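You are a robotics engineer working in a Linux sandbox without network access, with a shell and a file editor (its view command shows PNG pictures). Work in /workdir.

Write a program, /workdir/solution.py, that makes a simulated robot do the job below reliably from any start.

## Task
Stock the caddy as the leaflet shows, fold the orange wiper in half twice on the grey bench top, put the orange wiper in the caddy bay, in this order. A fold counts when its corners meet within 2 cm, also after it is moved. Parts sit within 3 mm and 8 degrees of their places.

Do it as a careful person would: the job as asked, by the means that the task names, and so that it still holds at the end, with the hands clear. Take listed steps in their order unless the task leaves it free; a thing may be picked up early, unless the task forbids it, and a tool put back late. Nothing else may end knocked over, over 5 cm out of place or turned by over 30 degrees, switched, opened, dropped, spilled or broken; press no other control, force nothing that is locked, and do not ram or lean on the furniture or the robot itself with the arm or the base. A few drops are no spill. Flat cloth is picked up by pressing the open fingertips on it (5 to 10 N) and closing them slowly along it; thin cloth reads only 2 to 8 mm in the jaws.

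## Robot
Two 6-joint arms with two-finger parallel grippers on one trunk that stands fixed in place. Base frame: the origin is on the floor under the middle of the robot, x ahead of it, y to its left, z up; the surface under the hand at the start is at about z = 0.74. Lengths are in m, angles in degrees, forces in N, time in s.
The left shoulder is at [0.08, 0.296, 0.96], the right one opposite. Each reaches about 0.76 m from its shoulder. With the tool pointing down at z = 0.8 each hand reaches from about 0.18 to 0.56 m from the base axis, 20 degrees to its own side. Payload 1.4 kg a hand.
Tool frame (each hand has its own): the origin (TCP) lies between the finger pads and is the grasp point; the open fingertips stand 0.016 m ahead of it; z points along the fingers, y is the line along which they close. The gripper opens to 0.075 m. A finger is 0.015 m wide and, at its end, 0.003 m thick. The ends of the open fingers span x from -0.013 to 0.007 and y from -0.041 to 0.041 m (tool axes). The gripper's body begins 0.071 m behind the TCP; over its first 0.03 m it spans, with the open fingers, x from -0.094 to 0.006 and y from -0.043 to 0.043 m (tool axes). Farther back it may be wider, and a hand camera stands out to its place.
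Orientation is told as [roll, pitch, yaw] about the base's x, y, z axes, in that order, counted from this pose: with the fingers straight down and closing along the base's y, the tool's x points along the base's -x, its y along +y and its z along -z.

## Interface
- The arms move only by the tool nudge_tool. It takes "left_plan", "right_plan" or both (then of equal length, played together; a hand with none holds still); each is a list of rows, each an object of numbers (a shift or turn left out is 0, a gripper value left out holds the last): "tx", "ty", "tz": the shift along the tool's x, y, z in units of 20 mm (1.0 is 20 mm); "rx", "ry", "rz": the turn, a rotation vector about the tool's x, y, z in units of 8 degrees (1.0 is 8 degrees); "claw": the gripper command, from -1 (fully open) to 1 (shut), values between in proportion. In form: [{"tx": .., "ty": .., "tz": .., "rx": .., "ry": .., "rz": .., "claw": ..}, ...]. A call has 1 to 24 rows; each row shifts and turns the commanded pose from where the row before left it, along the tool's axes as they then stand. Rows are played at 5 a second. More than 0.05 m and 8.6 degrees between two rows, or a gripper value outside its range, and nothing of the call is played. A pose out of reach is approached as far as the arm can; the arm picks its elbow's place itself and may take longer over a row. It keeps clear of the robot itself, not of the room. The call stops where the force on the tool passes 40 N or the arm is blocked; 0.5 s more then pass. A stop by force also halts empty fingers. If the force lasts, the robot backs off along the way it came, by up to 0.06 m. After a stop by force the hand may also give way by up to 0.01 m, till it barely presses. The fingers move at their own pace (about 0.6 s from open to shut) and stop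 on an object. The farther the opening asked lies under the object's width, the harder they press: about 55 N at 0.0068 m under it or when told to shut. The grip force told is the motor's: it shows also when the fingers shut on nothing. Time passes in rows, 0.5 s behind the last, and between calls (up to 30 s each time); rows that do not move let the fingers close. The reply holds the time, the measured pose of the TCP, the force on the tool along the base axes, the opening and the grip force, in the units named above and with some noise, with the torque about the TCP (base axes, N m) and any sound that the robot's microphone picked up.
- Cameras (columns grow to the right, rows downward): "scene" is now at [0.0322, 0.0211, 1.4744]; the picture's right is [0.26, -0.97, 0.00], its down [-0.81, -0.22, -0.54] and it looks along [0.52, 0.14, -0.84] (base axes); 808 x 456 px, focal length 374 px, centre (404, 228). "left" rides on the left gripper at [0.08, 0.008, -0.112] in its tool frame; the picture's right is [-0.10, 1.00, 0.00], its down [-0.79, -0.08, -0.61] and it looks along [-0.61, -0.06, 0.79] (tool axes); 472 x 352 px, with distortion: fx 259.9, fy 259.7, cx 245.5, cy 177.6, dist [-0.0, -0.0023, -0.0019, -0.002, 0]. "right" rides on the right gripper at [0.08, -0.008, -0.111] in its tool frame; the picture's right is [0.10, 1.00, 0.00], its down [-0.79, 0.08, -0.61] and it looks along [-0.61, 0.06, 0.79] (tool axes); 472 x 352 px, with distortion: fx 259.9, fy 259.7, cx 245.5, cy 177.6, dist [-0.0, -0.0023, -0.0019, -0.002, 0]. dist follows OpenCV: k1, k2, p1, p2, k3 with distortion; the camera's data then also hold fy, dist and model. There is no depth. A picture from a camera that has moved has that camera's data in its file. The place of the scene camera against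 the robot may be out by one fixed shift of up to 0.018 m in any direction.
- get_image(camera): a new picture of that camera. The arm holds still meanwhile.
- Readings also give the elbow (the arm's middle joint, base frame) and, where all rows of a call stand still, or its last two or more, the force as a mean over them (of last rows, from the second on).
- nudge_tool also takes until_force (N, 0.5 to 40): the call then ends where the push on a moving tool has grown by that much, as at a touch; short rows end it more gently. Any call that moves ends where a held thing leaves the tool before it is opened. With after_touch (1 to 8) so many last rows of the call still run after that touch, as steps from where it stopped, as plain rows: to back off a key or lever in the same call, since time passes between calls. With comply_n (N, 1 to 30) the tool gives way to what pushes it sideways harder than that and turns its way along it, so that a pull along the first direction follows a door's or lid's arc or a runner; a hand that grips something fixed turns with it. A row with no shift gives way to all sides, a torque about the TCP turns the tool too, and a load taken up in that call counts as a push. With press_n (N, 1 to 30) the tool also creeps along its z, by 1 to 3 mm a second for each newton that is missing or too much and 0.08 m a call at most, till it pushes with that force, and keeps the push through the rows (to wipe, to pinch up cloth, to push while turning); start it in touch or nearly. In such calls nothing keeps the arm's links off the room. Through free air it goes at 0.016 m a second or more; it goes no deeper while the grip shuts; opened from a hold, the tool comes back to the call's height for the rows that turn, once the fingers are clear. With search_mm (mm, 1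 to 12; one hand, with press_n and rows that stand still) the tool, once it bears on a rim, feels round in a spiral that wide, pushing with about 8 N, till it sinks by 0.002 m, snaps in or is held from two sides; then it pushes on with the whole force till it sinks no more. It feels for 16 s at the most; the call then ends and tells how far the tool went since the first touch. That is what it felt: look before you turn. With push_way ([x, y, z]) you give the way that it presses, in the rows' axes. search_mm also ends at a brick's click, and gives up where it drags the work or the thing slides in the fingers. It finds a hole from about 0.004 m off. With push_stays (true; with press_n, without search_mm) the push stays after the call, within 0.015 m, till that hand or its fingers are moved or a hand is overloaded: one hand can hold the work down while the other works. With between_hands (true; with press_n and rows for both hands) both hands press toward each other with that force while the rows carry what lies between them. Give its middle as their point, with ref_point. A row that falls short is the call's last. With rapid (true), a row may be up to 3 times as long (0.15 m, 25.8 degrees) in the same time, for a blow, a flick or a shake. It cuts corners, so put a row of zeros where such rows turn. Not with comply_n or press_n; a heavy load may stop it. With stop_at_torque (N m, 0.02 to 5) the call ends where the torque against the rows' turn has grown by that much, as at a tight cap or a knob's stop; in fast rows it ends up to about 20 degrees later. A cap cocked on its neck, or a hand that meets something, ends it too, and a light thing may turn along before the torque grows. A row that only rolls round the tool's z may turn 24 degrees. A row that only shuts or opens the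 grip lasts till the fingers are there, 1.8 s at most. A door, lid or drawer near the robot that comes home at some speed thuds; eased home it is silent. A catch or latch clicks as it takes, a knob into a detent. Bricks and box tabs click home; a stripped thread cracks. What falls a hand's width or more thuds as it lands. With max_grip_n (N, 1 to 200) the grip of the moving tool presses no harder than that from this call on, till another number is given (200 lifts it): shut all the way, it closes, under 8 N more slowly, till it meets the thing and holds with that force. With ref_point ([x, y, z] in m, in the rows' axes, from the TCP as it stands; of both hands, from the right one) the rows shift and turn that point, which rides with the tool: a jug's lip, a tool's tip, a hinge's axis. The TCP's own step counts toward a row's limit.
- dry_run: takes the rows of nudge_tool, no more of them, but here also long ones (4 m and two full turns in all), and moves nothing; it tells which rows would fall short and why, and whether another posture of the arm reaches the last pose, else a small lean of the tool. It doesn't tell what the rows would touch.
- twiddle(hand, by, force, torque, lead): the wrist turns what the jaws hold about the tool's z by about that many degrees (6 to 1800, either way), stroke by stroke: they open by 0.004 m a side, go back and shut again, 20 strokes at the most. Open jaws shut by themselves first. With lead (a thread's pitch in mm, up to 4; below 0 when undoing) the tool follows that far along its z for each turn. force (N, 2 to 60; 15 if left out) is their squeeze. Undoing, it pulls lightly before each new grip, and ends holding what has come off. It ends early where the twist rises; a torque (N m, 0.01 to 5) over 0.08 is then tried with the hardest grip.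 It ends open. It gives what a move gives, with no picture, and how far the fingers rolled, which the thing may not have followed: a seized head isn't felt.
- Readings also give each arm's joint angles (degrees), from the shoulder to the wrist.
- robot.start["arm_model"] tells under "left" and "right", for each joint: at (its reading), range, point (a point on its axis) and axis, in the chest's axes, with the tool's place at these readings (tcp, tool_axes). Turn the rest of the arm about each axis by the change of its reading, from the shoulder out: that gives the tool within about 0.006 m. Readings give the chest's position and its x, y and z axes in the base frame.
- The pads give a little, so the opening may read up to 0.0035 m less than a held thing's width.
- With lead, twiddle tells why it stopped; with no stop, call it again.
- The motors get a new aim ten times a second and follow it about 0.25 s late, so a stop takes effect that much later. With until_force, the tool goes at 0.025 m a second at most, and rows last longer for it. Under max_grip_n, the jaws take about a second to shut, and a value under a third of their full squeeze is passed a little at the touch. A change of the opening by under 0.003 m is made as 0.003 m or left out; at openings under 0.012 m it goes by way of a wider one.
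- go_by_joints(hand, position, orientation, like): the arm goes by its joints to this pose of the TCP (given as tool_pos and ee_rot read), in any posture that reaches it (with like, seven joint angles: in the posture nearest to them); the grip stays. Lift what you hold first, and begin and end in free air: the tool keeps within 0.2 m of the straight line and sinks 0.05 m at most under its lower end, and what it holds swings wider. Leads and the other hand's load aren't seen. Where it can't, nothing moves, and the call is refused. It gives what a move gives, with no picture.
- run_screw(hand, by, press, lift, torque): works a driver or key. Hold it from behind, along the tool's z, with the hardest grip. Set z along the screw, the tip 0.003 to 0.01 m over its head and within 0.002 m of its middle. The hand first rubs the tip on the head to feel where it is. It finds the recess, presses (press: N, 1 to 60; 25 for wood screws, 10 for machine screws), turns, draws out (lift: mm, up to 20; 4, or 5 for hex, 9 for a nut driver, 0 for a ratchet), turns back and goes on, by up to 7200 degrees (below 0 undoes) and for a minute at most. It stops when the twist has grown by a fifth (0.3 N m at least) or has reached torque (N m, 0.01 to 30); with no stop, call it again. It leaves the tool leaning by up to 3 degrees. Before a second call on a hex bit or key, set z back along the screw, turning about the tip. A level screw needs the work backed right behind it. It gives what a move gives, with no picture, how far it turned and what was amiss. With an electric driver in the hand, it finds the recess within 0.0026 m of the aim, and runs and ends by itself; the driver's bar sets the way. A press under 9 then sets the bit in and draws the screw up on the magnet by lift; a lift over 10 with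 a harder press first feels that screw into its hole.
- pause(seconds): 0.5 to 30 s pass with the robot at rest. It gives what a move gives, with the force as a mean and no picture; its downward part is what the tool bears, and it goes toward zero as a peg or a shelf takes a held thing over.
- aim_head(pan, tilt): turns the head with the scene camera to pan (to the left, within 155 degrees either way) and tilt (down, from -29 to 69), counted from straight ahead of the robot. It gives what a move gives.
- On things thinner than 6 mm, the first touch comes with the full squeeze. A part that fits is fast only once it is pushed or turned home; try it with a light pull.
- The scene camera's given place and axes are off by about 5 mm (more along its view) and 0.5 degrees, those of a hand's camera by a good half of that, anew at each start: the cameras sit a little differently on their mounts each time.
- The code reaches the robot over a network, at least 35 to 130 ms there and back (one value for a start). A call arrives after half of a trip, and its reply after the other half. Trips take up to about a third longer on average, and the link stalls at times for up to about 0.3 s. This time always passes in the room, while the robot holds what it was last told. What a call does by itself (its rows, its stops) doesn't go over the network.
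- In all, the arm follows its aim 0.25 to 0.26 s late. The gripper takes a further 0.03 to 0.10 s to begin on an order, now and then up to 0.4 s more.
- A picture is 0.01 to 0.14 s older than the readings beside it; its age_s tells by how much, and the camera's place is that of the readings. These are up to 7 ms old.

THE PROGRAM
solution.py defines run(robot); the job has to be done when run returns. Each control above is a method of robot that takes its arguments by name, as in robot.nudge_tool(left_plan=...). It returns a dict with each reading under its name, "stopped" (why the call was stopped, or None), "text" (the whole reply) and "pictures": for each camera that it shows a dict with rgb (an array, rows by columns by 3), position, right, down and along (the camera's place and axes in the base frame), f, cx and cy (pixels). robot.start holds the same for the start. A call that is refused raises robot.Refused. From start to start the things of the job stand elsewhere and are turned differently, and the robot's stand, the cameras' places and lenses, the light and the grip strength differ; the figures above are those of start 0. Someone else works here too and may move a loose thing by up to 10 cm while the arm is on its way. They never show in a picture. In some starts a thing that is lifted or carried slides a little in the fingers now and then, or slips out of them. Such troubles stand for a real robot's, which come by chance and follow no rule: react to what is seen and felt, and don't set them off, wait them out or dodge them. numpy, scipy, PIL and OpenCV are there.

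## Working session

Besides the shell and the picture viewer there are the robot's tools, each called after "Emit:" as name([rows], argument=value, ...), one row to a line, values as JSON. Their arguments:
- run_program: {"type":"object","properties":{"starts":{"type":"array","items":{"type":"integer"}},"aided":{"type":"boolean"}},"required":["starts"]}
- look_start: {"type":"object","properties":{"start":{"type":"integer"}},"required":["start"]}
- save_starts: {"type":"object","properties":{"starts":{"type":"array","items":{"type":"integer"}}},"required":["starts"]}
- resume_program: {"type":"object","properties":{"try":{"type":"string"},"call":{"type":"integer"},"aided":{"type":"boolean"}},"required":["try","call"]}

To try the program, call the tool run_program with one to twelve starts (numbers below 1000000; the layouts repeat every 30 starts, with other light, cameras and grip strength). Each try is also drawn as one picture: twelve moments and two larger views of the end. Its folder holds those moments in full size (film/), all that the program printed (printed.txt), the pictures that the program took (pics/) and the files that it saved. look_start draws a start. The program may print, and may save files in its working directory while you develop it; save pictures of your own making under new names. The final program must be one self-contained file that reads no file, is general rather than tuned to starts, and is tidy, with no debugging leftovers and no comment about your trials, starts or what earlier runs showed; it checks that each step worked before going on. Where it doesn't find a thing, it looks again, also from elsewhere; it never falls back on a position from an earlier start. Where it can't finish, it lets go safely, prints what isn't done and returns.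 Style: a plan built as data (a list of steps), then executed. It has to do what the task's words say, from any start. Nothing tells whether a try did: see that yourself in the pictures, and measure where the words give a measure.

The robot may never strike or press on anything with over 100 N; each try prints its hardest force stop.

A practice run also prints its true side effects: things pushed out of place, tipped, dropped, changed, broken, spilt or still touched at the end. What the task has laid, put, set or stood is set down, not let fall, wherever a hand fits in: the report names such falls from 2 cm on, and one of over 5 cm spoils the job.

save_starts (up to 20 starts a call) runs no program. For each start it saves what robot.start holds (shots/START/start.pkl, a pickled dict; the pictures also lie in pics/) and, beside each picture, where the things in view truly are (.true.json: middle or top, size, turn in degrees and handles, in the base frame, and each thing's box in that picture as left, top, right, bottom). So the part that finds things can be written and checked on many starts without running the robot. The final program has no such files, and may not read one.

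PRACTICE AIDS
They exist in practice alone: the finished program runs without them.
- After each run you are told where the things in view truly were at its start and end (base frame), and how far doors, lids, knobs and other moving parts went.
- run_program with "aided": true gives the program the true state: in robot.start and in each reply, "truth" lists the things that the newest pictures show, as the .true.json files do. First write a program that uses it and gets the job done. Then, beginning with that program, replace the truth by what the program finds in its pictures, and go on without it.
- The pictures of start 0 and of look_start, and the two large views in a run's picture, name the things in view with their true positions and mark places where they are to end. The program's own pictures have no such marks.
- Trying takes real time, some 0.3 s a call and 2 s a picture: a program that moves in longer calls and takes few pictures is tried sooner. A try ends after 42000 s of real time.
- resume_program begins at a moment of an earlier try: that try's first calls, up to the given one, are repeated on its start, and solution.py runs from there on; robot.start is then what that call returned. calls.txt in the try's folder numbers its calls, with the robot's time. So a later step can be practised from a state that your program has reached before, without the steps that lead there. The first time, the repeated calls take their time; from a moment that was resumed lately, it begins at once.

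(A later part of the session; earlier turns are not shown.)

```bash
cd /workdir/dev; cat xlib.py x4.py X2.sh T.sh; grep -n "def pat_corners" -A14 ../runs/170_start*/solution.py | head -20 | cut -d- -f3- | cut -c1-220; ls ../runs | cut -d_ -f1 | uniq -c | tail -45 | awk '$1>3' | tr '\n' ' '
```

```text
def stroke(rig,room,hand,start,end,height,weight=0,opening=0.0,heading=None,roll=0,tag='stroke',step=0.008,look=True):
    way=unit(at_height(end-start,0)); z=room.floor(start)+height
    if heading is None: heading=wrapped(heading_of(way)-90); heading=heading if abs(heading)<=90 else wrapped(heading+180)
    axes=rolled(tool_axes(heading,0),roll); a,b=at_height(start,z),at_height(end,z)
    travel(rig,room,{hand:at_tip(a+0.04*UP,axes)},jaws={hand:opening})
    n=max(int(np.linalg.norm(b-a)/step),2)
    if weight:
        touch_down(rig,{hand:at_tip(a,axes)},{hand:weight}); t0=tips(rig)[hand]; ST('touched')
        rig.press({hand:[at_tip(p,axes) for p in line(a,b,n)]},{hand:[weight*(0.5*way-UP)]*n}); t1=tips(rig)[hand]
        lift_off(rig,{hand:weight},0.045)
    else:
        rig.settle({hand:at_tip(a,axes)},within=0.0015,step=0.02); t0=tips(rig)[hand]; ST('touched')
        rig.move({hand:[at_tip(b,axes)]},step=step,touching=True); t1=tips(rig)[hand]
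        rig.shift({hand:0.045*UP})
    dbg('ST tips',fmt(t0-a),fmt(t1-b))
    if look: rig.look(hand)
    ST(tag+f' v{_D.n-1}')
def pin(rig,room,hand,point,weight=5.0,heading=40,lean=25):
    pose=at_tip(at_height(point,room.floor(point)+0.004),tool_axes(heading,lean))
    travel(rig,room,{hand:shifted(pose,0.04*UP)},jaws={hand:0.02}); touch_down(rig,{hand:pose},{hand:weight}); ST('pinned')
def TC(): return W('_')[_D.ids]
def begin(robot,ids):
    rig,caddy=dev_setup(robot,False); rig.look('scene'); room=dev_room(caddy,rig.arms); _D.ids=ids; _D.tag='x'; return rig,room
def touches(hem,corners,a=0.016,b=0.016):
    return {hand:[Pinch(corner+np.array([a,b])@hem.ways(hand),level(heading_of(hem.along)+turn),0.001,facing=hem.inward,weight=2.5,cost=(turn/20)**2) for turn in (0,-20,20)] for hand,corner in corners.items()}
def drag(rig,room,holds,shifts,weight=2.5,tag='drag'):
    hover_over(rig,room,holds,0.025); c0=TC()
    weights=dict.fromkeys(holds,weight); misses=touch_down(rig,{h:x.pose() for h,x in holds.items()},weights); t0=tips(rig,holds)
    n=int(max(map(np.linalg.norm,shifts.values()))/0.005)+2
    rig.press({h:[shifted(x.pose(),misses[h]+s*shifts[h]) for s in line(0,1,n)] for h,x in holds.items()},{h:[weight*(0.5*unit(shifts[h])-UP)]*n for h in holds}); t1=tips(rig,holds); c1=TC()
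    lift_off(rig,weights,0.045); [rig.look(h) for h in holds]; c2=TC()
    for h in holds:
        ks=({'left':(1,0),'right':(2,3)}[h] if np.linalg.norm(c0[0]-c0[3])>0.2 else (3,2,1,0))
        dbg('ST ',h[0],'want',fmt(shifts[h][:2]),'tip',fmt((t1[h]-t0[h])[:2]),'held',fmt((c1-c0)[ks[0]]),'free',*[fmt((c2-c0)[k]) for k in ks])
    ST(f'{tag} v{_D.n-1}')
def crease_pleat(rig,room,o,hand,share=0.5,gap=0.004,opening=0.04,weight=7.0,facing=None):
    edge=side_edge(Outline(o.view,z=room.floor(o.middle)+0.004),hand); p=edge.corners['left']+share*edge.length*edge.along
    ps=[Pinch(at_height(p+(gap+g)*edge.inward,room.floor(p)+0.003),edge.along,opening,facing=f*edge.inward,weight=weight) for f,g in ((1,-0.007),(-1,0.007)) if facing in (None,f)]
    holds=choose_holds(room,{hand:ps},rig.arms[other(hand)].balls); hover_over(rig,room,holds,0.04)
    oo=Outline(rig.look(hand),p,p[2]); off=(oo.points[oo.sure]-p)@np.c_[edge.along,edge.inward]; m=(np.abs(off[:,0])<0.03)&(np.abs(off[:,1])<0.02)
    d=np.median(off[m,1]) if m.sum()>10 else 0; dbg('ST sighted',round(1e3*d))
    hold=close_on(rig,{hand:holds[hand].moved(pose_of(d*edge.inward))})[hand]; ST(f'closed v{_D.n-1}')
    return edge,hold
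def unpleat(rig,room,hand,hold,end,weight=3.0):
    rig.look(hand); ST(f'down v{_D.n-1}')
    rig.shift({hand:0*UP},jaws={hand:0.04},rest=2); rig.shift({hand:0.05*UP}); rig.look(hand); ST(f'free v{_D.n-1}')
def apex_grip(rig,room,o,hand,depth=0.022,heading=-45,facing=None,pinned=0):
    o=Outline(o.view,z=room.floor(o.middle)+0.004); tip=o.frame[(o.frame@level(heading)).argmax()]; ahead=unit(at_height(o.frame.mean(0)-tip,0)); across=np.cross(UP,ahead)
    def ps(tip,fs):
        if pinned: GATHERS[5]=(depth,pinned,5.0); return [gather(at_height(tip,WIPER_Z),ahead,f*across,5).moved(pose_of(-f*0.007*across)) for f in fs]
        return [Pinch(at_height(tip+(depth-0.007*f-0.007)*ahead,BENCH_Z),across,min(2*depth+0.016,0.075),facing=f*ahead,weight=4.5) for f in fs]
    holds=choose_holds(room,{hand:ps(tip,(facing,) if facing else (1,-1))},rig.arms[other(hand)].balls); hover_over(rig,room,holds,0.04)
    oo=Outline(rig.look(hand),tip,tip[2]); pts=oo.points[oo.sure]; t2=pts[(pts@ahead).argmin()]; d=at_height(t2-tip,0); dbg('ST sighted',fmt(d))
    if np.linalg.norm(d)>0.02: d*=0
    hold=close_on(rig,{hand:holds[hand].moved(pose_of(d))})[hand]; ST(f'closed v{_D.n-1}')
    return ahead,hold
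def run(robot):
    rig,room=begin(robot,IDS); o=look_over(rig,room); hand='right'
    ahead,hold=apex_grip(rig,room,o,hand,**ARGS); t=hold.pinch.at(0)
    def go(st,tag): lead_wiper(rig,room,{hand:t+np.array(st)@[ahead,UP]},{hand:hold.axes},step=0.02); rig.look(hand); ST(f'{tag} v{_D.n-1}')
    go([(0.01,0.05),(0.04,0.11)],'half'); go([(0.08,0.18),(0.1,0.24)],'hang'); rig.look('scene')
    go([(0.1,0.2),(0.07,0.16),(0.04,0.125),(0.01,0.09),(-0.02,0.05),(-0.05,0.012)],'laid')
    unpleat(rig,room,hand,hold,None); o=look_over(rig,room)
#!/bin/bash
# X2.sh template RUN call [args]
cd /workdir/dev; cat xlib.py $1 > tmpl.py; python3 X.py tmpl.py "${4:-None}" $2 $3
#!/bin/bash
R=$(ls -d /workdir/runs/*_start* | tail -1); [ -n "$1" ] && R=/workdir/runs/$1; grep -a "ST \|TROUBLE\|Error\|line \|closed \[\|CRASH" $R/log.txt | grep -av "wiper closed" | sed 's/^\[[0-9]*s c\([0-9]*\) t[0-9.]*\] \(ST \)\?/c\1 /' | cut -c1-${2:-120}
../runs/170_start0/solution.py:2712:def pat_corners(rig, room, outline, hands, plies):
    """Press down the folded cloth's near corners, which curl up where they were held."""
    hem, corners = near_corners(room, outline, hands, plies)
    ways = {hand: SIDE[hand] * hem.along for hand in hands}
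    pinches = {hand: [Pinch(corner + 0.018 * hem.inward + 0.025 * ways[hand] + 0.002 * UP, ways[hand], 0.025, facing=hem.inward)]
               for hand, corner in corners.items()}
    for holds in in_turns(rig, room, pinches):
        weights = dict.fromkeys(holds, 4.0)
        hover_over(rig, room, holds, 0.04)
        touch_down(rig, {hand: hold.pose() for hand, hold in holds.items()}, weights)
        lift_off(rig, weights, 0.04)
    rig.look('left'); ST('patted')  #dbg


def match_corners(rig, room, outline):

../runs/170_start1/solution.py:2712:def pat_corners(rig, room, outline, hands, plies):
    """Press down the folded cloth's near corners, which curl up where they were held."""
    hem, corners = near_corners(room, outline, hands, plies)
    ways = {hand: SIDE[hand] * hem.along for hand in hands}
     12 168      12 170      12 195      12 196      12 197 
```

```bash
cd /workdir/dev; for r in 168 170; do python3 st2.py $r stow | sed -E 's/ \| o0.*\| down [^|]*//; s/\| stow [^|]*$//' | cut -c1-200; echo; done; for r in 195 196 197; do python3 st2.py $r stow | sed -E 's/ \| o0.*\| down [^|]*//' | cut -c1-150; echo; done
```

```text
0 taking (0,-1,3) (2,24,0) (10,4,21) =30
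10 taking (-11,-2,11) (-3,12,0) (12,9,8) =26
15 
15 stow (-7,1,7) (21,-5,21) (19,-6,29) =35
3 
3 stow (-5,3,0) (8,5,13) (13,-14,24) =34

1 taking (1,-2,2) (2,8,3) (4,-4,6) =13| stow (5,-4,14) (-2,4,15) (-1,-1,29) =29 | patted (6,-2,3) (-6,5,0) (1,4,4) =14 
10 taking (3,-6,2) (-15,-8,4) (-8,-4,5) =18| stow (-1,0,1) (-17,12,6) (-17,18,16) =29 | patted (2,-2,-7) (-13,14,-4) (-16,24,2) =33 
10 taking (-5,-3,1) (-6,9,-1) (8,-2,6) =19| stow (-7,0,1) (-13,6,6) (0,12,21) =24 | patted (-7,3,1) (-14,7,0) (0,11,10) =18 
15 taking (-9,-3,0) (-21,2,4) (-16,-20,12) =28| stow (-7,0,0) (-21,12,2) (-18,-5,28) =34 | patted (-7,4,0) (-20,17,0) (-20,0,14) =26 
2 taking (-4,0,4) (-11,7,8) (8,-13,30) =35| stow (-1,9,2) (-2,26,2) (-6,23,16) =29 | patted (-6,11,4) (-8,26,2) (-8,26,12) =30 
22 taking (-17,21,0) (-11,-3,5) (-18,23,4) =29| stow (-1,21,0) (-8,16,6) (-1,36,16) =39 | patted (-6,20,1) (-8,18,3) (-3,31,6) =32 
25 taking (3,-6,10) (19,11,6) (16,-16,14) =28| stow (-2,13,3) (15,30,-3) (15,-12,35) =57 | patted (2,18,4) (23,37,-4) (19,-4,28) =52 
25 taking (8,3,9) (-6,-6,9) (-6,-12,13) =21| stow (13,1,12) (-2,11,17) (-2,4,32) =32 | patted (11,8,3) (-6,9,6) (-8,8,14) =22 
3 taking (-4,1,6) (-2,-7,12) (3,-15,11) =19| stow (-7,11,19) (-8,16,16) (-1,12,24) =27 | patted (-5,20,4) (-7,22,5) (3,21,5) =24 
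8 taking (3,-4,-14) (63,-45,-10) (1,-7,-9) =78| stow (10,-7,3) (76,-25,5) (0,-21,14) =80 | patted (7,-8,3) (78,-26,7) (0,-21,15) =83 
9 taking (1,-2,2) (-7,-11,8) (-5,-18,9) =21| stow (-2,0,2) (-9,4,13) (-9,3,16) =19 | patted (-3,-1,1) (-10,2,4) (-10,1,6) =12 
9 taking (3,5,3) (1,-1,5) (-2,-11,10) =18| stow (3,14,0) (-1,16,8) (0,14,23) =27 | patted (6,12,0) (1,11,1) (-3,4,9) =15 



0 taking (-7,-2,1) (-3,0,3) (-4,-3,19) =20| stow (-59,-41,-1) (-55,-31,-1) (-57,-15,3) =72
0 taking (-3,-4,10) (-6,-27,3) (23,3,16) =44| stow (-12,2,13) (-19,-17,0) (-14,0,21) =27
22 taking (-4,-3,0) (-7,-1,14) (-6,-5,25) =26| stow (-5,-3,5) (-24,0,15) (-26,-9,17) =32
26 taking (-2,-2,4) (8,-4,6) (-1,-26,17) =31| stow (14,25,0) (-1,34,7) (-26,6,10) =45
26 taking (2,-41,1) (19,-2,10) (32,-36,23) =53| stow (-29,-10,9) (-7,10,9) (0,-14,37) =41
4 taking (1,0,14) (-13,-23,11) (11,5,13) =37| stow (-7,10,7) (-28,1,1) (-12,-1,10) =28
5 taking (-6,0,9) (16,3,8) (45,-19,12) =55| stow (-9,9,1) (-11,1,3) (5,-11,33) =40
8 taking (-8,-6,11) (-2,-5,8) (11,-26,26) =38| stow (-15,1,5) (-14,-1,6) (-8,-25,31) =41
```

```bash
cd /workdir/dev; cat X.py; cat >> xlib.py <<'E'
def pat(rig,room,o,a=0.018,b=0.025,weight=4.0,opening=0.025,turn=0):
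    hem=Hem.near(Outline(o.view,z=room.floor(o.middle)+0.004)); c=hem.corners['left']
    holds=choose_holds(room,{'left':[Pinch(c+a*hem.inward+b*hem.along+0.002*UP,level(heading_of(hem.along)+turn),opening,facing=hem.inward)]},rig.arms['right'].balls)
    hover_over(rig,room,holds,0.04); touch_down(rig,{'left':holds['left'].pose()},{'left':weight}); lift_off(rig,{'left':weight},0.04); rig.look('left'); ST(f'patted v{_D.n-1}')
E
cat > x5.py <<'E'
def run(robot):
    rig,room=begin(robot,IDS); o=look_over(rig,room); hand='left'; A=ARGS
    if A.pop('pat',0): pat(rig,room,o); o=look_over(rig,room)
    H=A.pop('H',0.22); OP=A.pop('op',0.04)
    ahead,hold=apex_grip(rig,room,o,hand,heading=135,**A); t=hold.pinch.at(0)
    corner=at_height(carry(room.caddy,BAY_MIDDLE+[-HALF_SIDE/2,HALF_SIDE/2,0]),BAY_Z); way=level(heading_of(room.caddy[:3,0])-45)
    axes=rolled(hold.axes,0,heading_of(way)-heading_of(ahead)); end=corner+0.02*way
    def go(st,tag): lead_wiper(rig,room,{hand:end+np.array(st)@[way,UP]},{hand:axes},step=0.02); rig.look(hand); ST(f'{tag} v{_D.n-1}')
    lead_wiper(rig,room,{hand:t+np.array([(0.01,0.05),(0.04,0.11)])@[ahead,UP]},{hand:hold.axes},step=0.02); rig.look(hand); ST(f'half v{_D.n-1}')
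    carry_wiper(rig,room,{hand:end+0.17*way+H*UP},{hand:axes}); rig.look('scene'); ST(f'hang v{_D.n-1}')
    go([(0.17,0.18),(0.15,0.15),(0.12,0.12),(0.085,0.09),(0.05,0.055),(0.02,0.025),(0,0.006)],'laid')
    rig.shift({hand:0*UP},jaws={hand:OP},rest=2); rig.shift({hand:0.05*UP}); rig.look(hand); ST(f'free v{_D.n-1}')
    o=look_over(rig,room); pat(rig,room,o); o=look_over(rig,room)
E
./X2.sh x5.py 197_start0 430 'dict(pat=1,depth=0.029,facing=1)'
```

```text
"""X.py template 'args' RUN call : build an experiment for a resume; IDS are worked out from the log"""
import sys,re,subprocess,numpy as np
t,a,run,call=sys.argv[1:5]; ids=[1,2,3,0]
import os
log=f"../runs/{os.environ.get('FROM',run)}/log.txt"; call=os.environ.get("AT",call)
for l in open(log):
    m=re.match(r'\[\d+s c(\d+) t[\d.]+\] wiper flat (\[\[.*?\]\])',l)
    if m and int(m[1])<=int(call):
        c=np.array(eval(m[2])); near=np.argsort(c[:,0])[:2]; far=np.argsort(c[:,0])[2:]; nl,nr=sorted(near,key=lambda k:-c[k,1]); fl,fr=sorted(far,key=lambda k:-c[k,1]); ids=[int(k) for k in (fl,nl,nr,fr)]
open('cur.py','w').write(open(t).read().replace('ARGS',a).replace('IDS',str(ids)))
subprocess.run(['python3','build.py','cur.py',run.split('start')[1]])
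```

Emit:
resume_program(try="197_start0", call=430, aided=true)

```text
start 0: the program ran to its end; ended at 714 s after 39 calls; force stops 0; side effects: none; picture: runs/202_start0/film.png
truly, at the start (base frame, m): spirit bottle middle [0.304, 0.44, 0.778], turned 89.0 degrees; grease pot middle [0.709, 0.355, 0.764], turned -65.0 degrees; polish bottle middle [0.298, 0.344, 0.774], turned 88.0 degrees; swab tube middle [0.407, 0.429, 0.78], turned 78.0 degrees; brass brush middle [0.587, 0.288, 0.781], turned -69.0 degrees; go gauge middle [0.465, 0.403, 0.773], turned -94.0 degrees; loupe middle [0.537, 0.34, 0.761], turned -34.0 degrees; no-go gauge middle [0.393, 0.343, 0.773], turned -64.0 degrees; bristle brush middle [0.352, 0.333, 0.781], turned -68.0 degrees; orange wiper middle [0.424, -0.151, 0.764], its own corners [[0.425, -0.152, 0.741], [0.429, -0.251, 0.747], [0.478, -0.137, 0.753], [0.371, -0.069, 0.741]], 18% lying open; grey bench top top [0.598, -0.06, 0.74], turned -90.0 degrees; caddy bay top [0.398, 0.155, 0.744], turned -90.0 degrees; care caddy middle [0.448, 0.155, 0.752], turned -90.0 degrees
truly, at the end (base frame, m): oil bottle middle [0.57, 0.229, 0.788], turned -162.0 degrees; spirit bottle middle [0.57, 0.193, 0.781], turned -37.0 degrees; grease pot middle [0.569, 0.155, 0.768], turned -11.0 degrees; polish bottle middle [0.57, 0.117, 0.778], turned -40.0 degrees; swab tube middle [0.57, 0.082, 0.784], turned 66.0 degrees; brass brush middle [0.522, 0.23, 0.785], turned -74.0 degrees; go gauge middle [0.521, 0.191, 0.776], turned -177.0 degrees; loupe middle [0.52, 0.154, 0.765], turned -46.0 degrees; no-go gauge middle [0.522, 0.117, 0.776], turned -89.0 degrees; bristle brush middle [0.518, 0.084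, 0.786], turned -97.0 degrees; orange wiper middle [0.4, 0.153, 0.758], its own corners [[0.34, 0.221, 0.745], [0.321, 0.211, 0.75], [0.323, 0.223, 0.748], [0.326, 0.218, 0.745]], 19% lying open; grey bench top top [0.598, -0.06, 0.74], turned -90.0 degrees; caddy bay top [0.398, 0.155, 0.744], turned -90.0 degrees
```

```bash
cd /workdir/dev; ./T.sh
```

```text
c2 x (-6,-3,4) (1,-6,6) (3,-29,30) all 42
c9 patted v2 (-7,-3,4) (0,-2,5) (3,-25,27) all 37
c11 x (-7,-3,4) (0,-2,5) (3,-25,27) all 37
c13 sighted (6,-2,0)
c19 closed [0.005]
c19 closed v5 (-1,3,2) (-2,-2,24) (3,-8,25) all 26
c21 half v6 (-1,3,2) (-2,-3,23) (3,-8,25) all 26
c23 hang v7 (-2,3,1) (-5,5,23) (0,1,26) all 26
c25 laid v8 (-2,3,3) (-2,-2,24) (3,-7,26) all 27
c28 free v9 (-12,-2,5) (-17,1,20) (-16,-5,22) all 28
c30 x (-12,-2,5) (-17,1,20) (-16,-5,22) all 28
c37 patted v11 (-14,-3,0) (-17,2,3) (-19,-10,5) all 22
c39 x (-14,-3,0) (-17,2,3) (-19,-10,5) all 22
```

```bash
cd /workdir/dev; python3 full.py 3 1 202_start0:2,5,7,8,9,11
```

```text
(no output)
```

View /workdir/view/v.png

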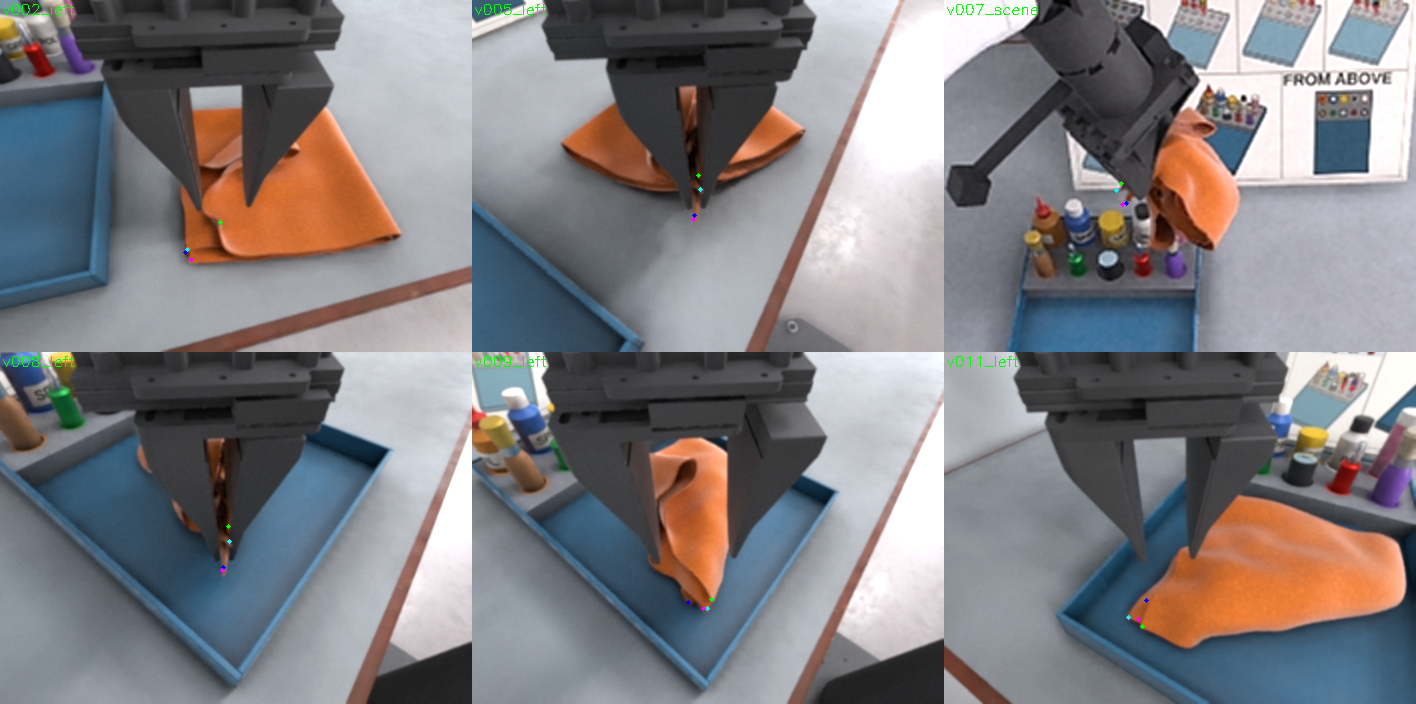

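```bash
cd /workdir/dev; cat > x6.py <<'E'
def run(robot):
    rig,room=begin(robot,IDS); o=look_over(rig,room); A=ARGS
    INTO_BAY[:]=[([(0.15, 0.19, 0.1)], (-45, 0, 0)),
            ([(0.15, 0.145, 0.1), (0.14, 0.122, 0.09), (0.12, 0.1, 0.072)], (-35,0,0)), ([(0.098, 0.078, 0.052), (0.076, 0.056, 0.034)], (0, 5, 0)),
            ([(0.056, 0.036, 0.016), (0.04, 0.018, 0)], (30, 0, 0))]
    global lead_wiper
    lw=lead_wiper
    def lead_wiper(rig,*a,**k):
        lw(rig,*a,**k); z=rig.arms['left'].pose[:3,2]; dbg('ST roll',round(np.degrees(np.arctan2(-z[1],-z[2]))))
    stow_wiper(rig,room,o); lead_wiper=lw; o=look_over(rig,room); pat(rig,room,o); o=look_over(rig,room); hand='right'
    edge,hold=crease_pleat(rig,room,o,hand,gap=0.008); t=hold.pinch.at(0)
    def go(st,tag): lead_wiper(rig,room,{hand:t+np.array(st)@[-edge.inward,UP]},{hand:hold.axes},step=0.02); rig.look('scene'); ST(f'{tag} v{_D.n-1}')
    go([(-0.02,0.075)],'lift'); go([(0.09,0.075)],'mid'); go([(0.19,0.05)],'over'); go([(0.27,0.03),(0.29,0.005)],'laid')
    unpleat(rig,room,hand,hold,None); o=look_over(rig,room)
E
./X2.sh x6.py 197_start0 430
```

```text
(no output)
```

Emit:
resume_program(try="197_start0", call=430, aided=true)

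```text
start 0: the program ran to its end; ended at 731 s after 52 calls; force stops 0; side effects: none; picture: runs/203_start0/film.png
truly, at the start (base frame, m): spirit bottle middle [0.304, 0.44, 0.778], turned 89.0 degrees; grease pot middle [0.709, 0.355, 0.764], turned -65.0 degrees; polish bottle middle [0.298, 0.344, 0.774], turned 88.0 degrees; swab tube middle [0.407, 0.429, 0.78], turned 78.0 degrees; brass brush middle [0.587, 0.288, 0.781], turned -69.0 degrees; go gauge middle [0.465, 0.403, 0.773], turned -94.0 degrees; loupe middle [0.537, 0.34, 0.761], turned -34.0 degrees; no-go gauge middle [0.393, 0.343, 0.773], turned -64.0 degrees; bristle brush middle [0.352, 0.333, 0.781], turned -68.0 degrees; orange wiper middle [0.424, -0.151, 0.764], its own corners [[0.425, -0.152, 0.741], [0.429, -0.251, 0.747], [0.478, -0.137, 0.753], [0.371, -0.069, 0.741]], 18% lying open; grey bench top top [0.598, -0.06, 0.74], turned -90.0 degrees; caddy bay top [0.398, 0.155, 0.744], turned -90.0 degrees; care caddy middle [0.448, 0.155, 0.752], turned -90.0 degrees
truly, at the end (base frame, m): oil bottle middle [0.57, 0.229, 0.788], turned -162.0 degrees; spirit bottle middle [0.57, 0.193, 0.781], turned -37.0 degrees; grease pot middle [0.569, 0.155, 0.768], turned -11.0 degrees; polish bottle middle [0.57, 0.117, 0.778], turned -40.0 degrees; swab tube middle [0.57, 0.082, 0.784], turned 66.0 degrees; brass brush middle [0.522, 0.23, 0.785], turned -74.0 degrees; go gauge middle [0.521, 0.191, 0.776], turned -177.0 degrees; loupe middle [0.52, 0.154, 0.765], turned -46.0 degrees; no-go gauge middle [0.522, 0.117, 0.776], turned -89.0 degrees; bristle brush middle [0.522, 0.08, 0.785], turned -99.0 degrees; orange wiper middle [0.385, -0.124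, 0.747], its own corners [[0.322, -0.047, 0.741], [0.362, -0.084, 0.759], [0.329, -0.04, 0.748], [0.32, -0.041, 0.747]], 26% lying open; grey bench top top [0.598, -0.06, 0.74], turned -90.0 degrees; caddy bay top [0.398, 0.155, 0.744], turned -90.0 degrees
```

```bash
cd /workdir/dev; ./T.sh
```

```text
c2 x (-6,-3,4) (1,-6,6) (3,-29,30) all 42
c4 taking (-6,-3,4) (1,-6,6) (3,-29,30) all 42
c12 closed [0.007]
c13 closed (1,12,9) (-2,4,10) (1,4,42) all 42
c14 roll 5
c15 roll -15
c16 roll 0
c17 roll 30
c18 down (0,14,6) (-2,6,9) (2,14,40) all 42
c22 x (-6,5,3) (-2,2,6) (0,-3,34) all 34
c28 patted v7 (-9,3,0) (-6,2,2) (-4,-8,25) all 28
c30 x (-9,3,0) (-6,2,2) (-4,-8,25) all 28
c32 sighted 2
c38 closed [0.002]
c38 closed v10 (-10,2,1) (-6,0,3) (-3,-22,23) all 33
c40 lift v11 (-10,1,0) (-6,-1,3) (20,-37,8) all 49
c42 mid v12 (-8,3,1) (0,4,3) (33,-32,18) all 57
c44 over v13 (-2,6,6) (7,8,7) (39,-35,14) all 59
c46 laid v14 (-2,6,6) (7,7,7) (39,-41,19) all 64
c47 down v15 (-2,6,6) (7,7,7) (39,-41,19) all 64
c50 free v16 (-2,6,6) (7,7,7) (40,-37,18) all 61
c52 x (-2,6,6) (7,7,7) (40,-37,18) all 61
```

```bash
cd /workdir/dev; cat full.py; python3 full.py 3 1 203_start0:7,10,11,12,13,17
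```

```text
import sys,glob,pickle,numpy as np,cv2
from lib import *
# full.py cols scale RUN:n,n : whole pictures upright with true corners
cols=int(sys.argv[1]); S=float(sys.argv[2]); ims=[]
for a in sys.argv[3:]:
    R,ns=a.split(':'); fs=sorted(glob.glob(f'../runs/{R}v*.pkl' if R.endswith('/') else f'../runs/{R}/v*.pkl'))
    for n in ns.split(','):
        if int(n)>=len(fs): continue
        n=max(min(int(n),len(fs)-1),-len(fs)); v=load_view(fs[int(n)]); im=v.rgb; w=v.truth.get('orange wiper'); c=v.project(np.array(w['own_corners'])) if w else []
        if v.cam=='scene':
            m=v.project(np.array(w['centre'])).astype(int); im=cv2.resize(cv2.getRectSubPix(im,(236,176),tuple(map(float,m))),(472,352),interpolation=cv2.INTER_CUBIC); c=(c-m+[118,88])*2
        else: im=im[::-1,::-1]; c=np.array([471,351])-c if w else []
        im=cv2.resize(np.ascontiguousarray(im),None,fx=S,fy=S,interpolation=cv2.INTER_CUBIC); im=np.clip(im*1.2,0,255).astype(np.uint8)[...,::-1].copy(); cv2.putText(im,fs[int(n)].split('/')[-1][:-4],(2,14),0,0.5,(0,255,0))
        for k,p in enumerate(c): cv2.circle(im,tuple(int(x*S) for x in p),2,[(255,0,0),(0,255,0),(255,255,0),(255,0,255)][k],-1)
        ims.append(im)
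while len(ims)%cols: ims.append(ims[0]*0)
cv2.imwrite('../view/v.png',np.vstack([np.hstack(ims[i:i+cols]) for i in range(0,len(ims),cols)]))
```

View /workdir/view/v.png

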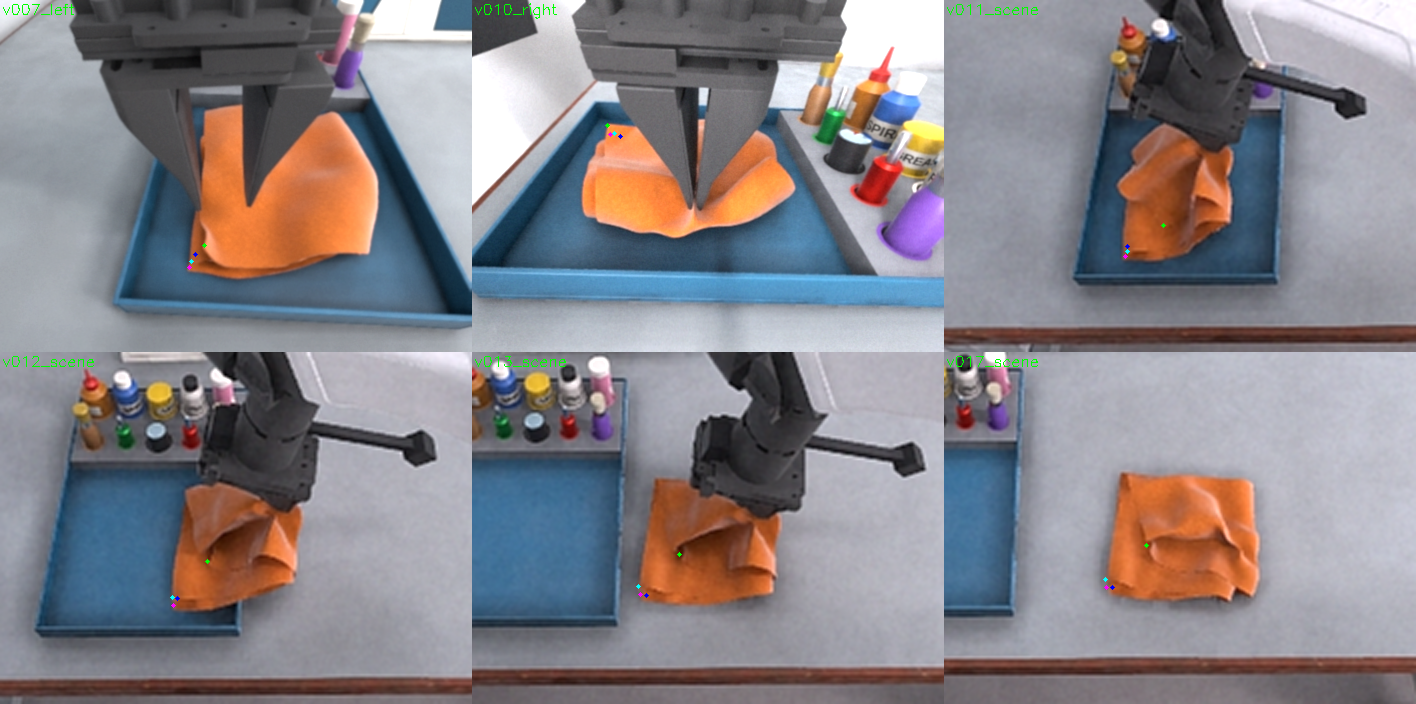

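```bash
cd /workdir/dev; cat >> xlib.py <<'E'
def comb(rig,room,o,x,height=0.008,start=0.10,end=-0.004,opening=0.075,hand='left',tag='comb',weight=0):
    hem=Hem.near(Outline(o.view,z=room.floor(o.middle)+0.004)); c=hem.corners['left']+x*hem.inward
    stroke(rig,room,hand,c+start*hem.along,c+end*hem.along,height,weight=weight,opening=opening,heading=heading_of(hem.along)+(hand=='right')*180,tag=tag,step=0.012)
E
cat > x7.py <<'E'
def run(robot):
    rig,room=begin(robot,IDS); o=look_over(rig,room); A=ARGS
    INTO_BAY[:]=[([(0.15, 0.19, 0.1)], (-30, 0, 0)),
            ([(0.15, 0.145, 0.1), (0.14, 0.122, 0.09), (0.12, 0.1, 0.072)], (-30,0,0)), ([(0.098, 0.078, 0.052), (0.076, 0.056, 0.034)], (0, 5, 0)),
            ([(0.056, 0.036, 0.016), (0.04, 0.018, 0)], (30, 0, 0))]
    comb(rig,room,o,0.1); comb(rig,room,o,0.048); pat(rig,room,o,0.012,0.02); o=look_over(rig,room)
    stow_wiper(rig,room,o); o=look_over(rig,room); comb(rig,room,o,0.1,end=0.004); comb(rig,room,o,0.048,end=0.004); pat(rig,room,o,0.012,0.02); o=look_over(rig,room)
E
./X2.sh x7.py 197_start0 430
```

```text
(no output)
```

Emit:
resume_program(try="197_start0", call=430, aided=true)

```text
start 0: the program ran to its end; ended at 762 s after 66 calls; force stops 0; side effects: none; picture: runs/204_start0/film.png
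truly, at the start (base frame, m): spirit bottle middle [0.304, 0.44, 0.778], turned 89.0 degrees; grease pot middle [0.709, 0.355, 0.764], turned -65.0 degrees; polish bottle middle [0.298, 0.344, 0.774], turned 88.0 degrees; swab tube middle [0.407, 0.429, 0.78], turned 78.0 degrees; brass brush middle [0.587, 0.288, 0.781], turned -69.0 degrees; go gauge middle [0.465, 0.403, 0.773], turned -94.0 degrees; loupe middle [0.537, 0.34, 0.761], turned -34.0 degrees; no-go gauge middle [0.393, 0.343, 0.773], turned -64.0 degrees; bristle brush middle [0.352, 0.333, 0.781], turned -68.0 degrees; orange wiper middle [0.424, -0.151, 0.764], its own corners [[0.425, -0.152, 0.741], [0.429, -0.251, 0.747], [0.478, -0.137, 0.753], [0.371, -0.069, 0.741]], 18% lying open; grey bench top top [0.598, -0.06, 0.74], turned -90.0 degrees; caddy bay top [0.398, 0.155, 0.744], turned -90.0 degrees; care caddy middle [0.448, 0.155, 0.752], turned -90.0 degrees
truly, at the end (base frame, m): oil bottle middle [0.57, 0.229, 0.788], turned -162.0 degrees; spirit bottle middle [0.57, 0.193, 0.781], turned -37.0 degrees; grease pot middle [0.569, 0.155, 0.768], turned -11.0 degrees; polish bottle middle [0.57, 0.117, 0.778], turned -40.0 degrees; swab tube middle [0.57, 0.082, 0.784], turned 66.0 degrees; brass brush middle [0.522, 0.23, 0.785], turned -74.0 degrees; go gauge middle [0.521, 0.191, 0.776], turned -177.0 degrees; loupe middle [0.52, 0.154, 0.765], turned -46.0 degrees; no-go gauge middle [0.522, 0.117, 0.776], turned -89.0 degrees; bristle brush middle [0.521, 0.082, 0.785], turned -93.0 degrees; orange wiper middle [0.397, 0.206, 0.758], its own corners [[0.333, 0.208, 0.745], [0.321, 0.251, 0.745], [0.32, 0.233, 0.745], [0.323, 0.224, 0.745]], 17% lying open; grey bench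 top top [0.598, -0.06, 0.74], turned -90.0 degrees; caddy bay top [0.398, 0.155, 0.744], turned -90.0 degrees
```

```bash
cd /workdir/dev; ./T.sh
```

```text
c2 x (-6,-3,4) (1,-6,6) (3,-29,30) all 42
c7 touched (-6,-2,3) (1,-6,6) (4,-28,30) all 41
c9 tips (-6,17,-3) (-3,2,-4)
c10 comb v2 (-10,-3,1) (-4,-2,3) (-10,-18,22) all 30
c14 touched (-10,-3,1) (-4,-2,3) (-10,-19,22) all 31
c16 tips (-2,2,-4) (2,2,1)
c17 comb v3 (-10,-3,1) (-4,-1,2) (-10,-9,17) all 22
c22 patted v4 (-11,-3,2) (-4,-1,3) (-11,-8,13) all 19
c24 x (-11,-3,2) (-4,-1,3) (-11,-8,13) all 19
c26 taking (-11,-3,2) (-4,-1,3) (-11,-8,13) all 19
c33 closed [0.0063]
c34 closed (-10,2,5) (-3,3,6) (1,13,26) all 29
c39 down (-10,4,5) (-4,5,5) (3,17,24) all 30
c43 x (-10,9,3) (-4,10,6) (-4,14,21) all 26
c47 touched (-8,10,4) (-3,9,8) (-3,12,22) all 25
c49 tips (-0,-1,-1) (1,-1,-2)
c50 comb v11 (-9,20,0) (-12,28,1) (-8,48,0) all 49
c54 touched (-9,20,0) (-12,27,0) (-13,48,7) all 50
c56 tips (-1,-0,-1) (4,-4,3)
c57 comb v12 (-10,15,0) (-14,24,0) (-13,43,0) all 45
c64 patted v13 (-10,16,0) (-13,25,0) (-12,43,0) all 45
c66 x (-10,16,0) (-13,25,0) (-12,43,0) all 45
```

```bash
cd /workdir/dev; cat > x8.py <<'E'
def run(robot):
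    rig,room=begin(robot,IDS); o=look_over(rig,room); A=ARGS; hand='right'
    GATHERS[4]=(A['depth'],0.0065,5.0)
    edge=side_edge(Outline(o.view,z=room.floor(o.middle)+0.004),hand)
    axes,inset=take_edge(rig,room,hand,edge,A['at'],4); ST(f'closed v{_D.n-1}'); t=at_height(tips(rig)[hand],BENCH_Z)
    def go(st,tag,roll=0): lead_wiper(rig,room,{hand:t+np.array(st)@[-edge.inward,UP]},{hand:rolled(axes,roll)},step=0.02,stiffness=hinged(edge.along)); rig.look(hand); ST(f'{tag} v{_D.n-1}')
    H=A['H']
    go([(0.0,H)],'lift',-20); go([(0.1,H)],'mid',-20); go([(0.17,0.03),(0.2,0.01)],'laid',-30)
    slip_off(rig,hand,0.035); o=look_over(rig,room)
E
./X2.sh x8.py 197_start0 430 'dict(depth=0.04,at=0.078,H=0.065)'
```

```text
(no output)
```

Emit:
resume_program(try="197_start0", call=430, aided=true)

```text
start 0: the program ran to its end; ended at 679 s after 24 calls; force stops 0; side effects: none; picture: runs/205_start0/film.png
truly, at the start (base frame, m): spirit bottle middle [0.304, 0.44, 0.778], turned 89.0 degrees; grease pot middle [0.709, 0.355, 0.764], turned -65.0 degrees; polish bottle middle [0.298, 0.344, 0.774], turned 88.0 degrees; swab tube middle [0.407, 0.429, 0.78], turned 78.0 degrees; brass brush middle [0.587, 0.288, 0.781], turned -69.0 degrees; go gauge middle [0.465, 0.403, 0.773], turned -94.0 degrees; loupe middle [0.537, 0.34, 0.761], turned -34.0 degrees; no-go gauge middle [0.393, 0.343, 0.773], turned -64.0 degrees; bristle brush middle [0.352, 0.333, 0.781], turned -68.0 degrees; orange wiper middle [0.424, -0.151, 0.764], its own corners [[0.425, -0.152, 0.741], [0.429, -0.251, 0.747], [0.478, -0.137, 0.753], [0.371, -0.069, 0.741]], 18% lying open; grey bench top top [0.598, -0.06, 0.74], turned -90.0 degrees; caddy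 bay top [0.398, 0.155, 0.744], turned -90.0 degrees; care caddy middle [0.448, 0.155, 0.752], turned -90.0 degrees
truly, at the end (base frame, m): oil bottle middle [0.57, 0.229, 0.788], turned -162.0 degrees; spirit bottle middle [0.57, 0.193, 0.781], turned -37.0 degrees; grease pot middle [0.569, 0.155, 0.768], turned -11.0 degrees; polish bottle middle [0.57, 0.117, 0.778], turned -40.0 degrees; swab tube middle [0.57, 0.082, 0.784], turned 66.0 degrees; brass brush middle [0.522, 0.23, 0.785], turned -74.0 degrees; go gauge middle [0.521, 0.191, 0.776], turned -177.0 degrees; loupe middle [0.52, 0.154, 0.765], turned -46.0 degrees; no-go gauge middle [0.522, 0.117, 0.777], turned -89.0 degrees; bristle brush middle [0.521, 0.082, 0.785], turned -93.0 degrees; orange wiper middle [0.343, -0.258, 0.746], its own corners [[0.282, -0.174, 0.741], [0.284, -0.214, 0.763], [0.286, -0.187, 0.746], [0.273, -0.179, 0.745]], 26% lying open; grey bench top top [0.598, -0.06, 0.74], turned -90.0 degrees; caddy bay top [0.398, 0.155, 0.744], turned -90.0 degrees
```

```bash
cd /workdir/dev; ./T.sh; python3 full.py 3 1 205_start0:1,4,5,6,7,9
```

```text
c2 x (-6,-3,4) (1,-6,6) (3,-29,30) all 42
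c4 taking (-6,-3,4) (1,-6,6) (3,-29,30) all 42
c12 closed [0.0035]
c13 closed v4 (-7,-3,5) (4,-10,5) (12,-39,27) all 49
c15 lift v5 (-7,-4,3) (7,-11,4) (12,-33,25) all 43
c17 mid v6 (-7,-4,3) (7,-10,5) (11,-32,25) all 42
c19 laid v7 (-9,-5,4) (4,-13,5) (4,-43,22) all 48
c20 down (-9,-5,4) (4,-13,5) (4,-43,22) all 48
c24 x (-9,-5,4) (4,-13,5) (2,-40,22) all 46
```

View /workdir/view/v.png

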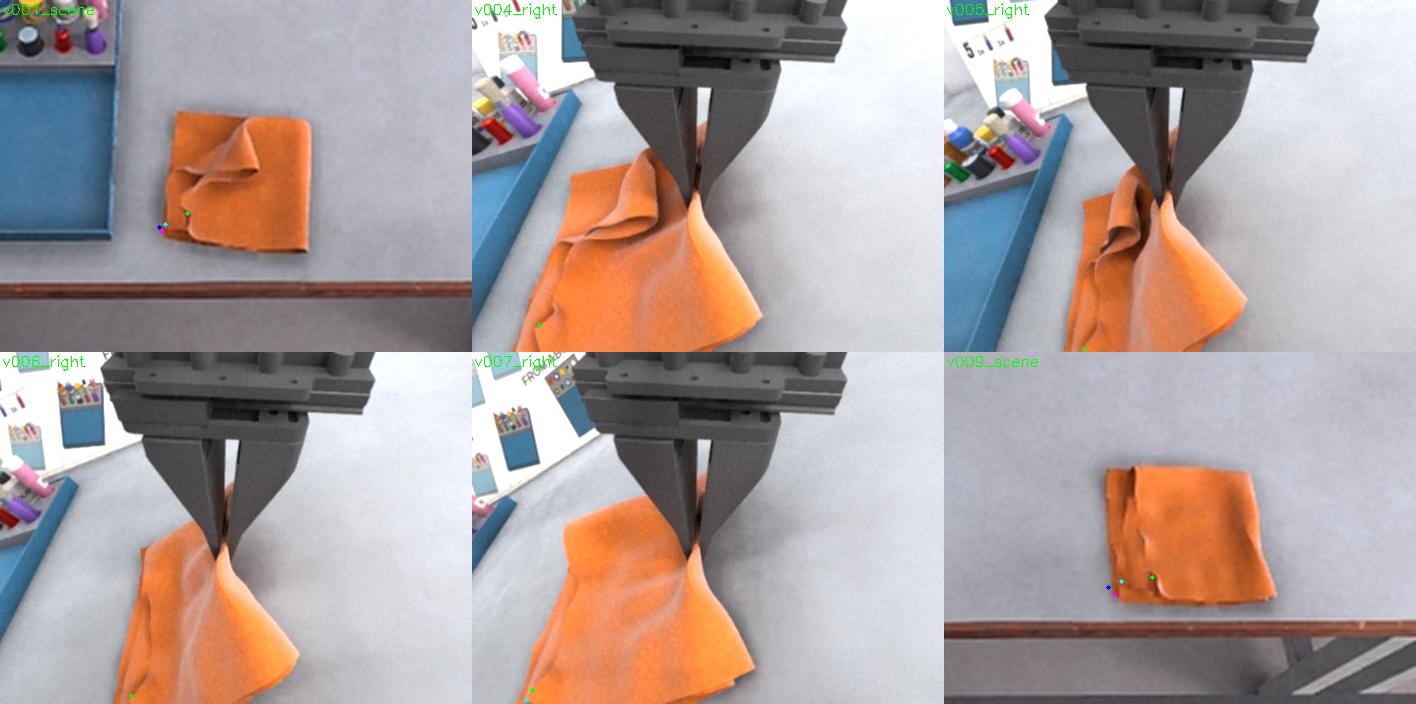

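```bash
cd /workdir/dev
cat >> xlib.py <<'E'
def iron(rig,room,o,hand='left',a=0.016,span=0.06,over=0.004,rise=0.002,weight=5.0,turn=0):
    hem=Hem.near(Outline(o.view,z=room.floor(o.middle)+0.004)); c=hem.corners[hand]; out=-SIDE[hand]*hem.along; out=level(heading_of(out)+SIDE[hand]*turn)
    holds=choose_holds(room,{hand:[Pinch(c+a*hem.inward+(over-span/2)*out+0.002*UP,out,span,-out*span/2,hem.inward,rise=rise)]},rig.arms[other(hand)].balls); hold=holds[hand]
    travel(rig,room,{hand:shifted(hold.pose(0),0.04*UP)},jaws={hand:0.003})
    miss=touch_down(rig,{hand:hold.pose(0)},{hand:weight})[hand]; ops=line(0.003,span,12); ST('pinned')
    rig.press({hand:[shifted(hold.pose(e),miss) for e in ops]},{hand:[3*out-weight*UP]*len(ops)},{hand:ops}); rig.look(hand); ST(f'swept v{_D.n-1} {fmt(tips(rig)[hand]-hold.pinch.place)}')
    lift_off(rig,{hand:weight},0.04); rig.look(hand); ST(f'ironed v{_D.n-1}')
E
cat > x9.py <<'E'
def run(robot):
    rig,room=begin(robot,IDS); o=look_over(rig,room)
    for A in ARGS: iron(rig,room,o,**A)
E
./X2.sh x9.py 197_start0 430 '[dict(),dict(rise=0.0005,span=0.07)]'
```

```text
(no output)
```

Emit:
resume_program(try="197_start0", call=430, aided=true)

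```text
start 0: the program ran to its end; ended at 676 s after 17 calls; force stops 0; side effects: none; picture: runs/206_start0/film.png
truly, at the start (base frame, m): spirit bottle middle [0.304, 0.44, 0.778], turned 89.0 degrees; grease pot middle [0.709, 0.355, 0.764], turned -65.0 degrees; polish bottle middle [0.298, 0.344, 0.774], turned 88.0 degrees; swab tube middle [0.407, 0.429, 0.78], turned 78.0 degrees; brass brush middle [0.587, 0.288, 0.781], turned -69.0 degrees; go gauge middle [0.465, 0.403, 0.773], turned -94.0 degrees; loupe middle [0.537, 0.34, 0.761], turned -34.0 degrees; no-go gauge middle [0.393, 0.343, 0.773], turned -64.0 degrees; bristle brush middle [0.352, 0.333, 0.781], turned -68.0 degrees; orange wiper middle [0.424, -0.151, 0.764], its own corners [[0.425, -0.152, 0.741], [0.429, -0.251, 0.747], [0.478, -0.137, 0.753], [0.371, -0.069, 0.741]], 18% lying open; grey bench top top [0.598, -0.06, 0.74], turned -90.0 degrees; caddy bay top [0.398, 0.155, 0.744], turned -90.0 degrees; care caddy middle [0.448, 0.155, 0.752], turned -90.0 degrees
truly, at the end (base frame, m): spirit bottle middle [0.57, 0.193, 0.781], turned -37.0 degrees; grease pot middle [0.569, 0.155, 0.768], turned -11.0 degrees; polish bottle middle [0.57, 0.117, 0.778], turned -40.0 degrees; swab tube middle [0.57, 0.082, 0.784], turned 66.0 degrees; loupe middle [0.52, 0.154, 0.765], turned -46.0 degrees; no-go gauge middle [0.522, 0.117, 0.777], turned -89.0 degrees; bristle brush middle [0.521, 0.082, 0.785], turned -93.0 degrees; orange wiper middle [0.361, -0.072, 0.745], its own corners [[0.306, 0.006, 0.741], [0.299, 0.003, 0.754], [0.305, 0.006, 0.743], [0.299, 0.005, 0.742]], 26% lying open; caddy bay top [0.398, 0.155, 0.744], turned -90.0 degrees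; care caddy middle [0.448, 0.155, 0.752], turned -90.0 degrees; leaflet middle [0.758, 0.01, 0.873], turned -88.0 degrees
```

```bash
cd /workdir/dev; ./T.sh; python3 full.py 2 1.2 206_start0:2,3,4,5
```

```text
c2 x (-6,-3,4) (1,-6,6) (3,-29,30) all 42
c5 pinned (-6,-3,3) (1,-6,5) (2,-31,30) all 43
c7 swept v2 (-0,7,-3) (-6,-2,1) (0,-2,3) (-7,-9,18) all 21
c9 ironed v3 (-6,-2,2) (0,-2,4) (-6,-9,19) all 22
c13 pinned (-6,-2,2) (0,-2,4) (-6,-9,19) all 22
c15 swept v4 (-3,2,-4) (-6,-1,1) (0,1,1) (-6,0,2) all 6
c17 ironed v5 (-7,-1,1) (-1,0,2) (-7,-3,13) all 15
```

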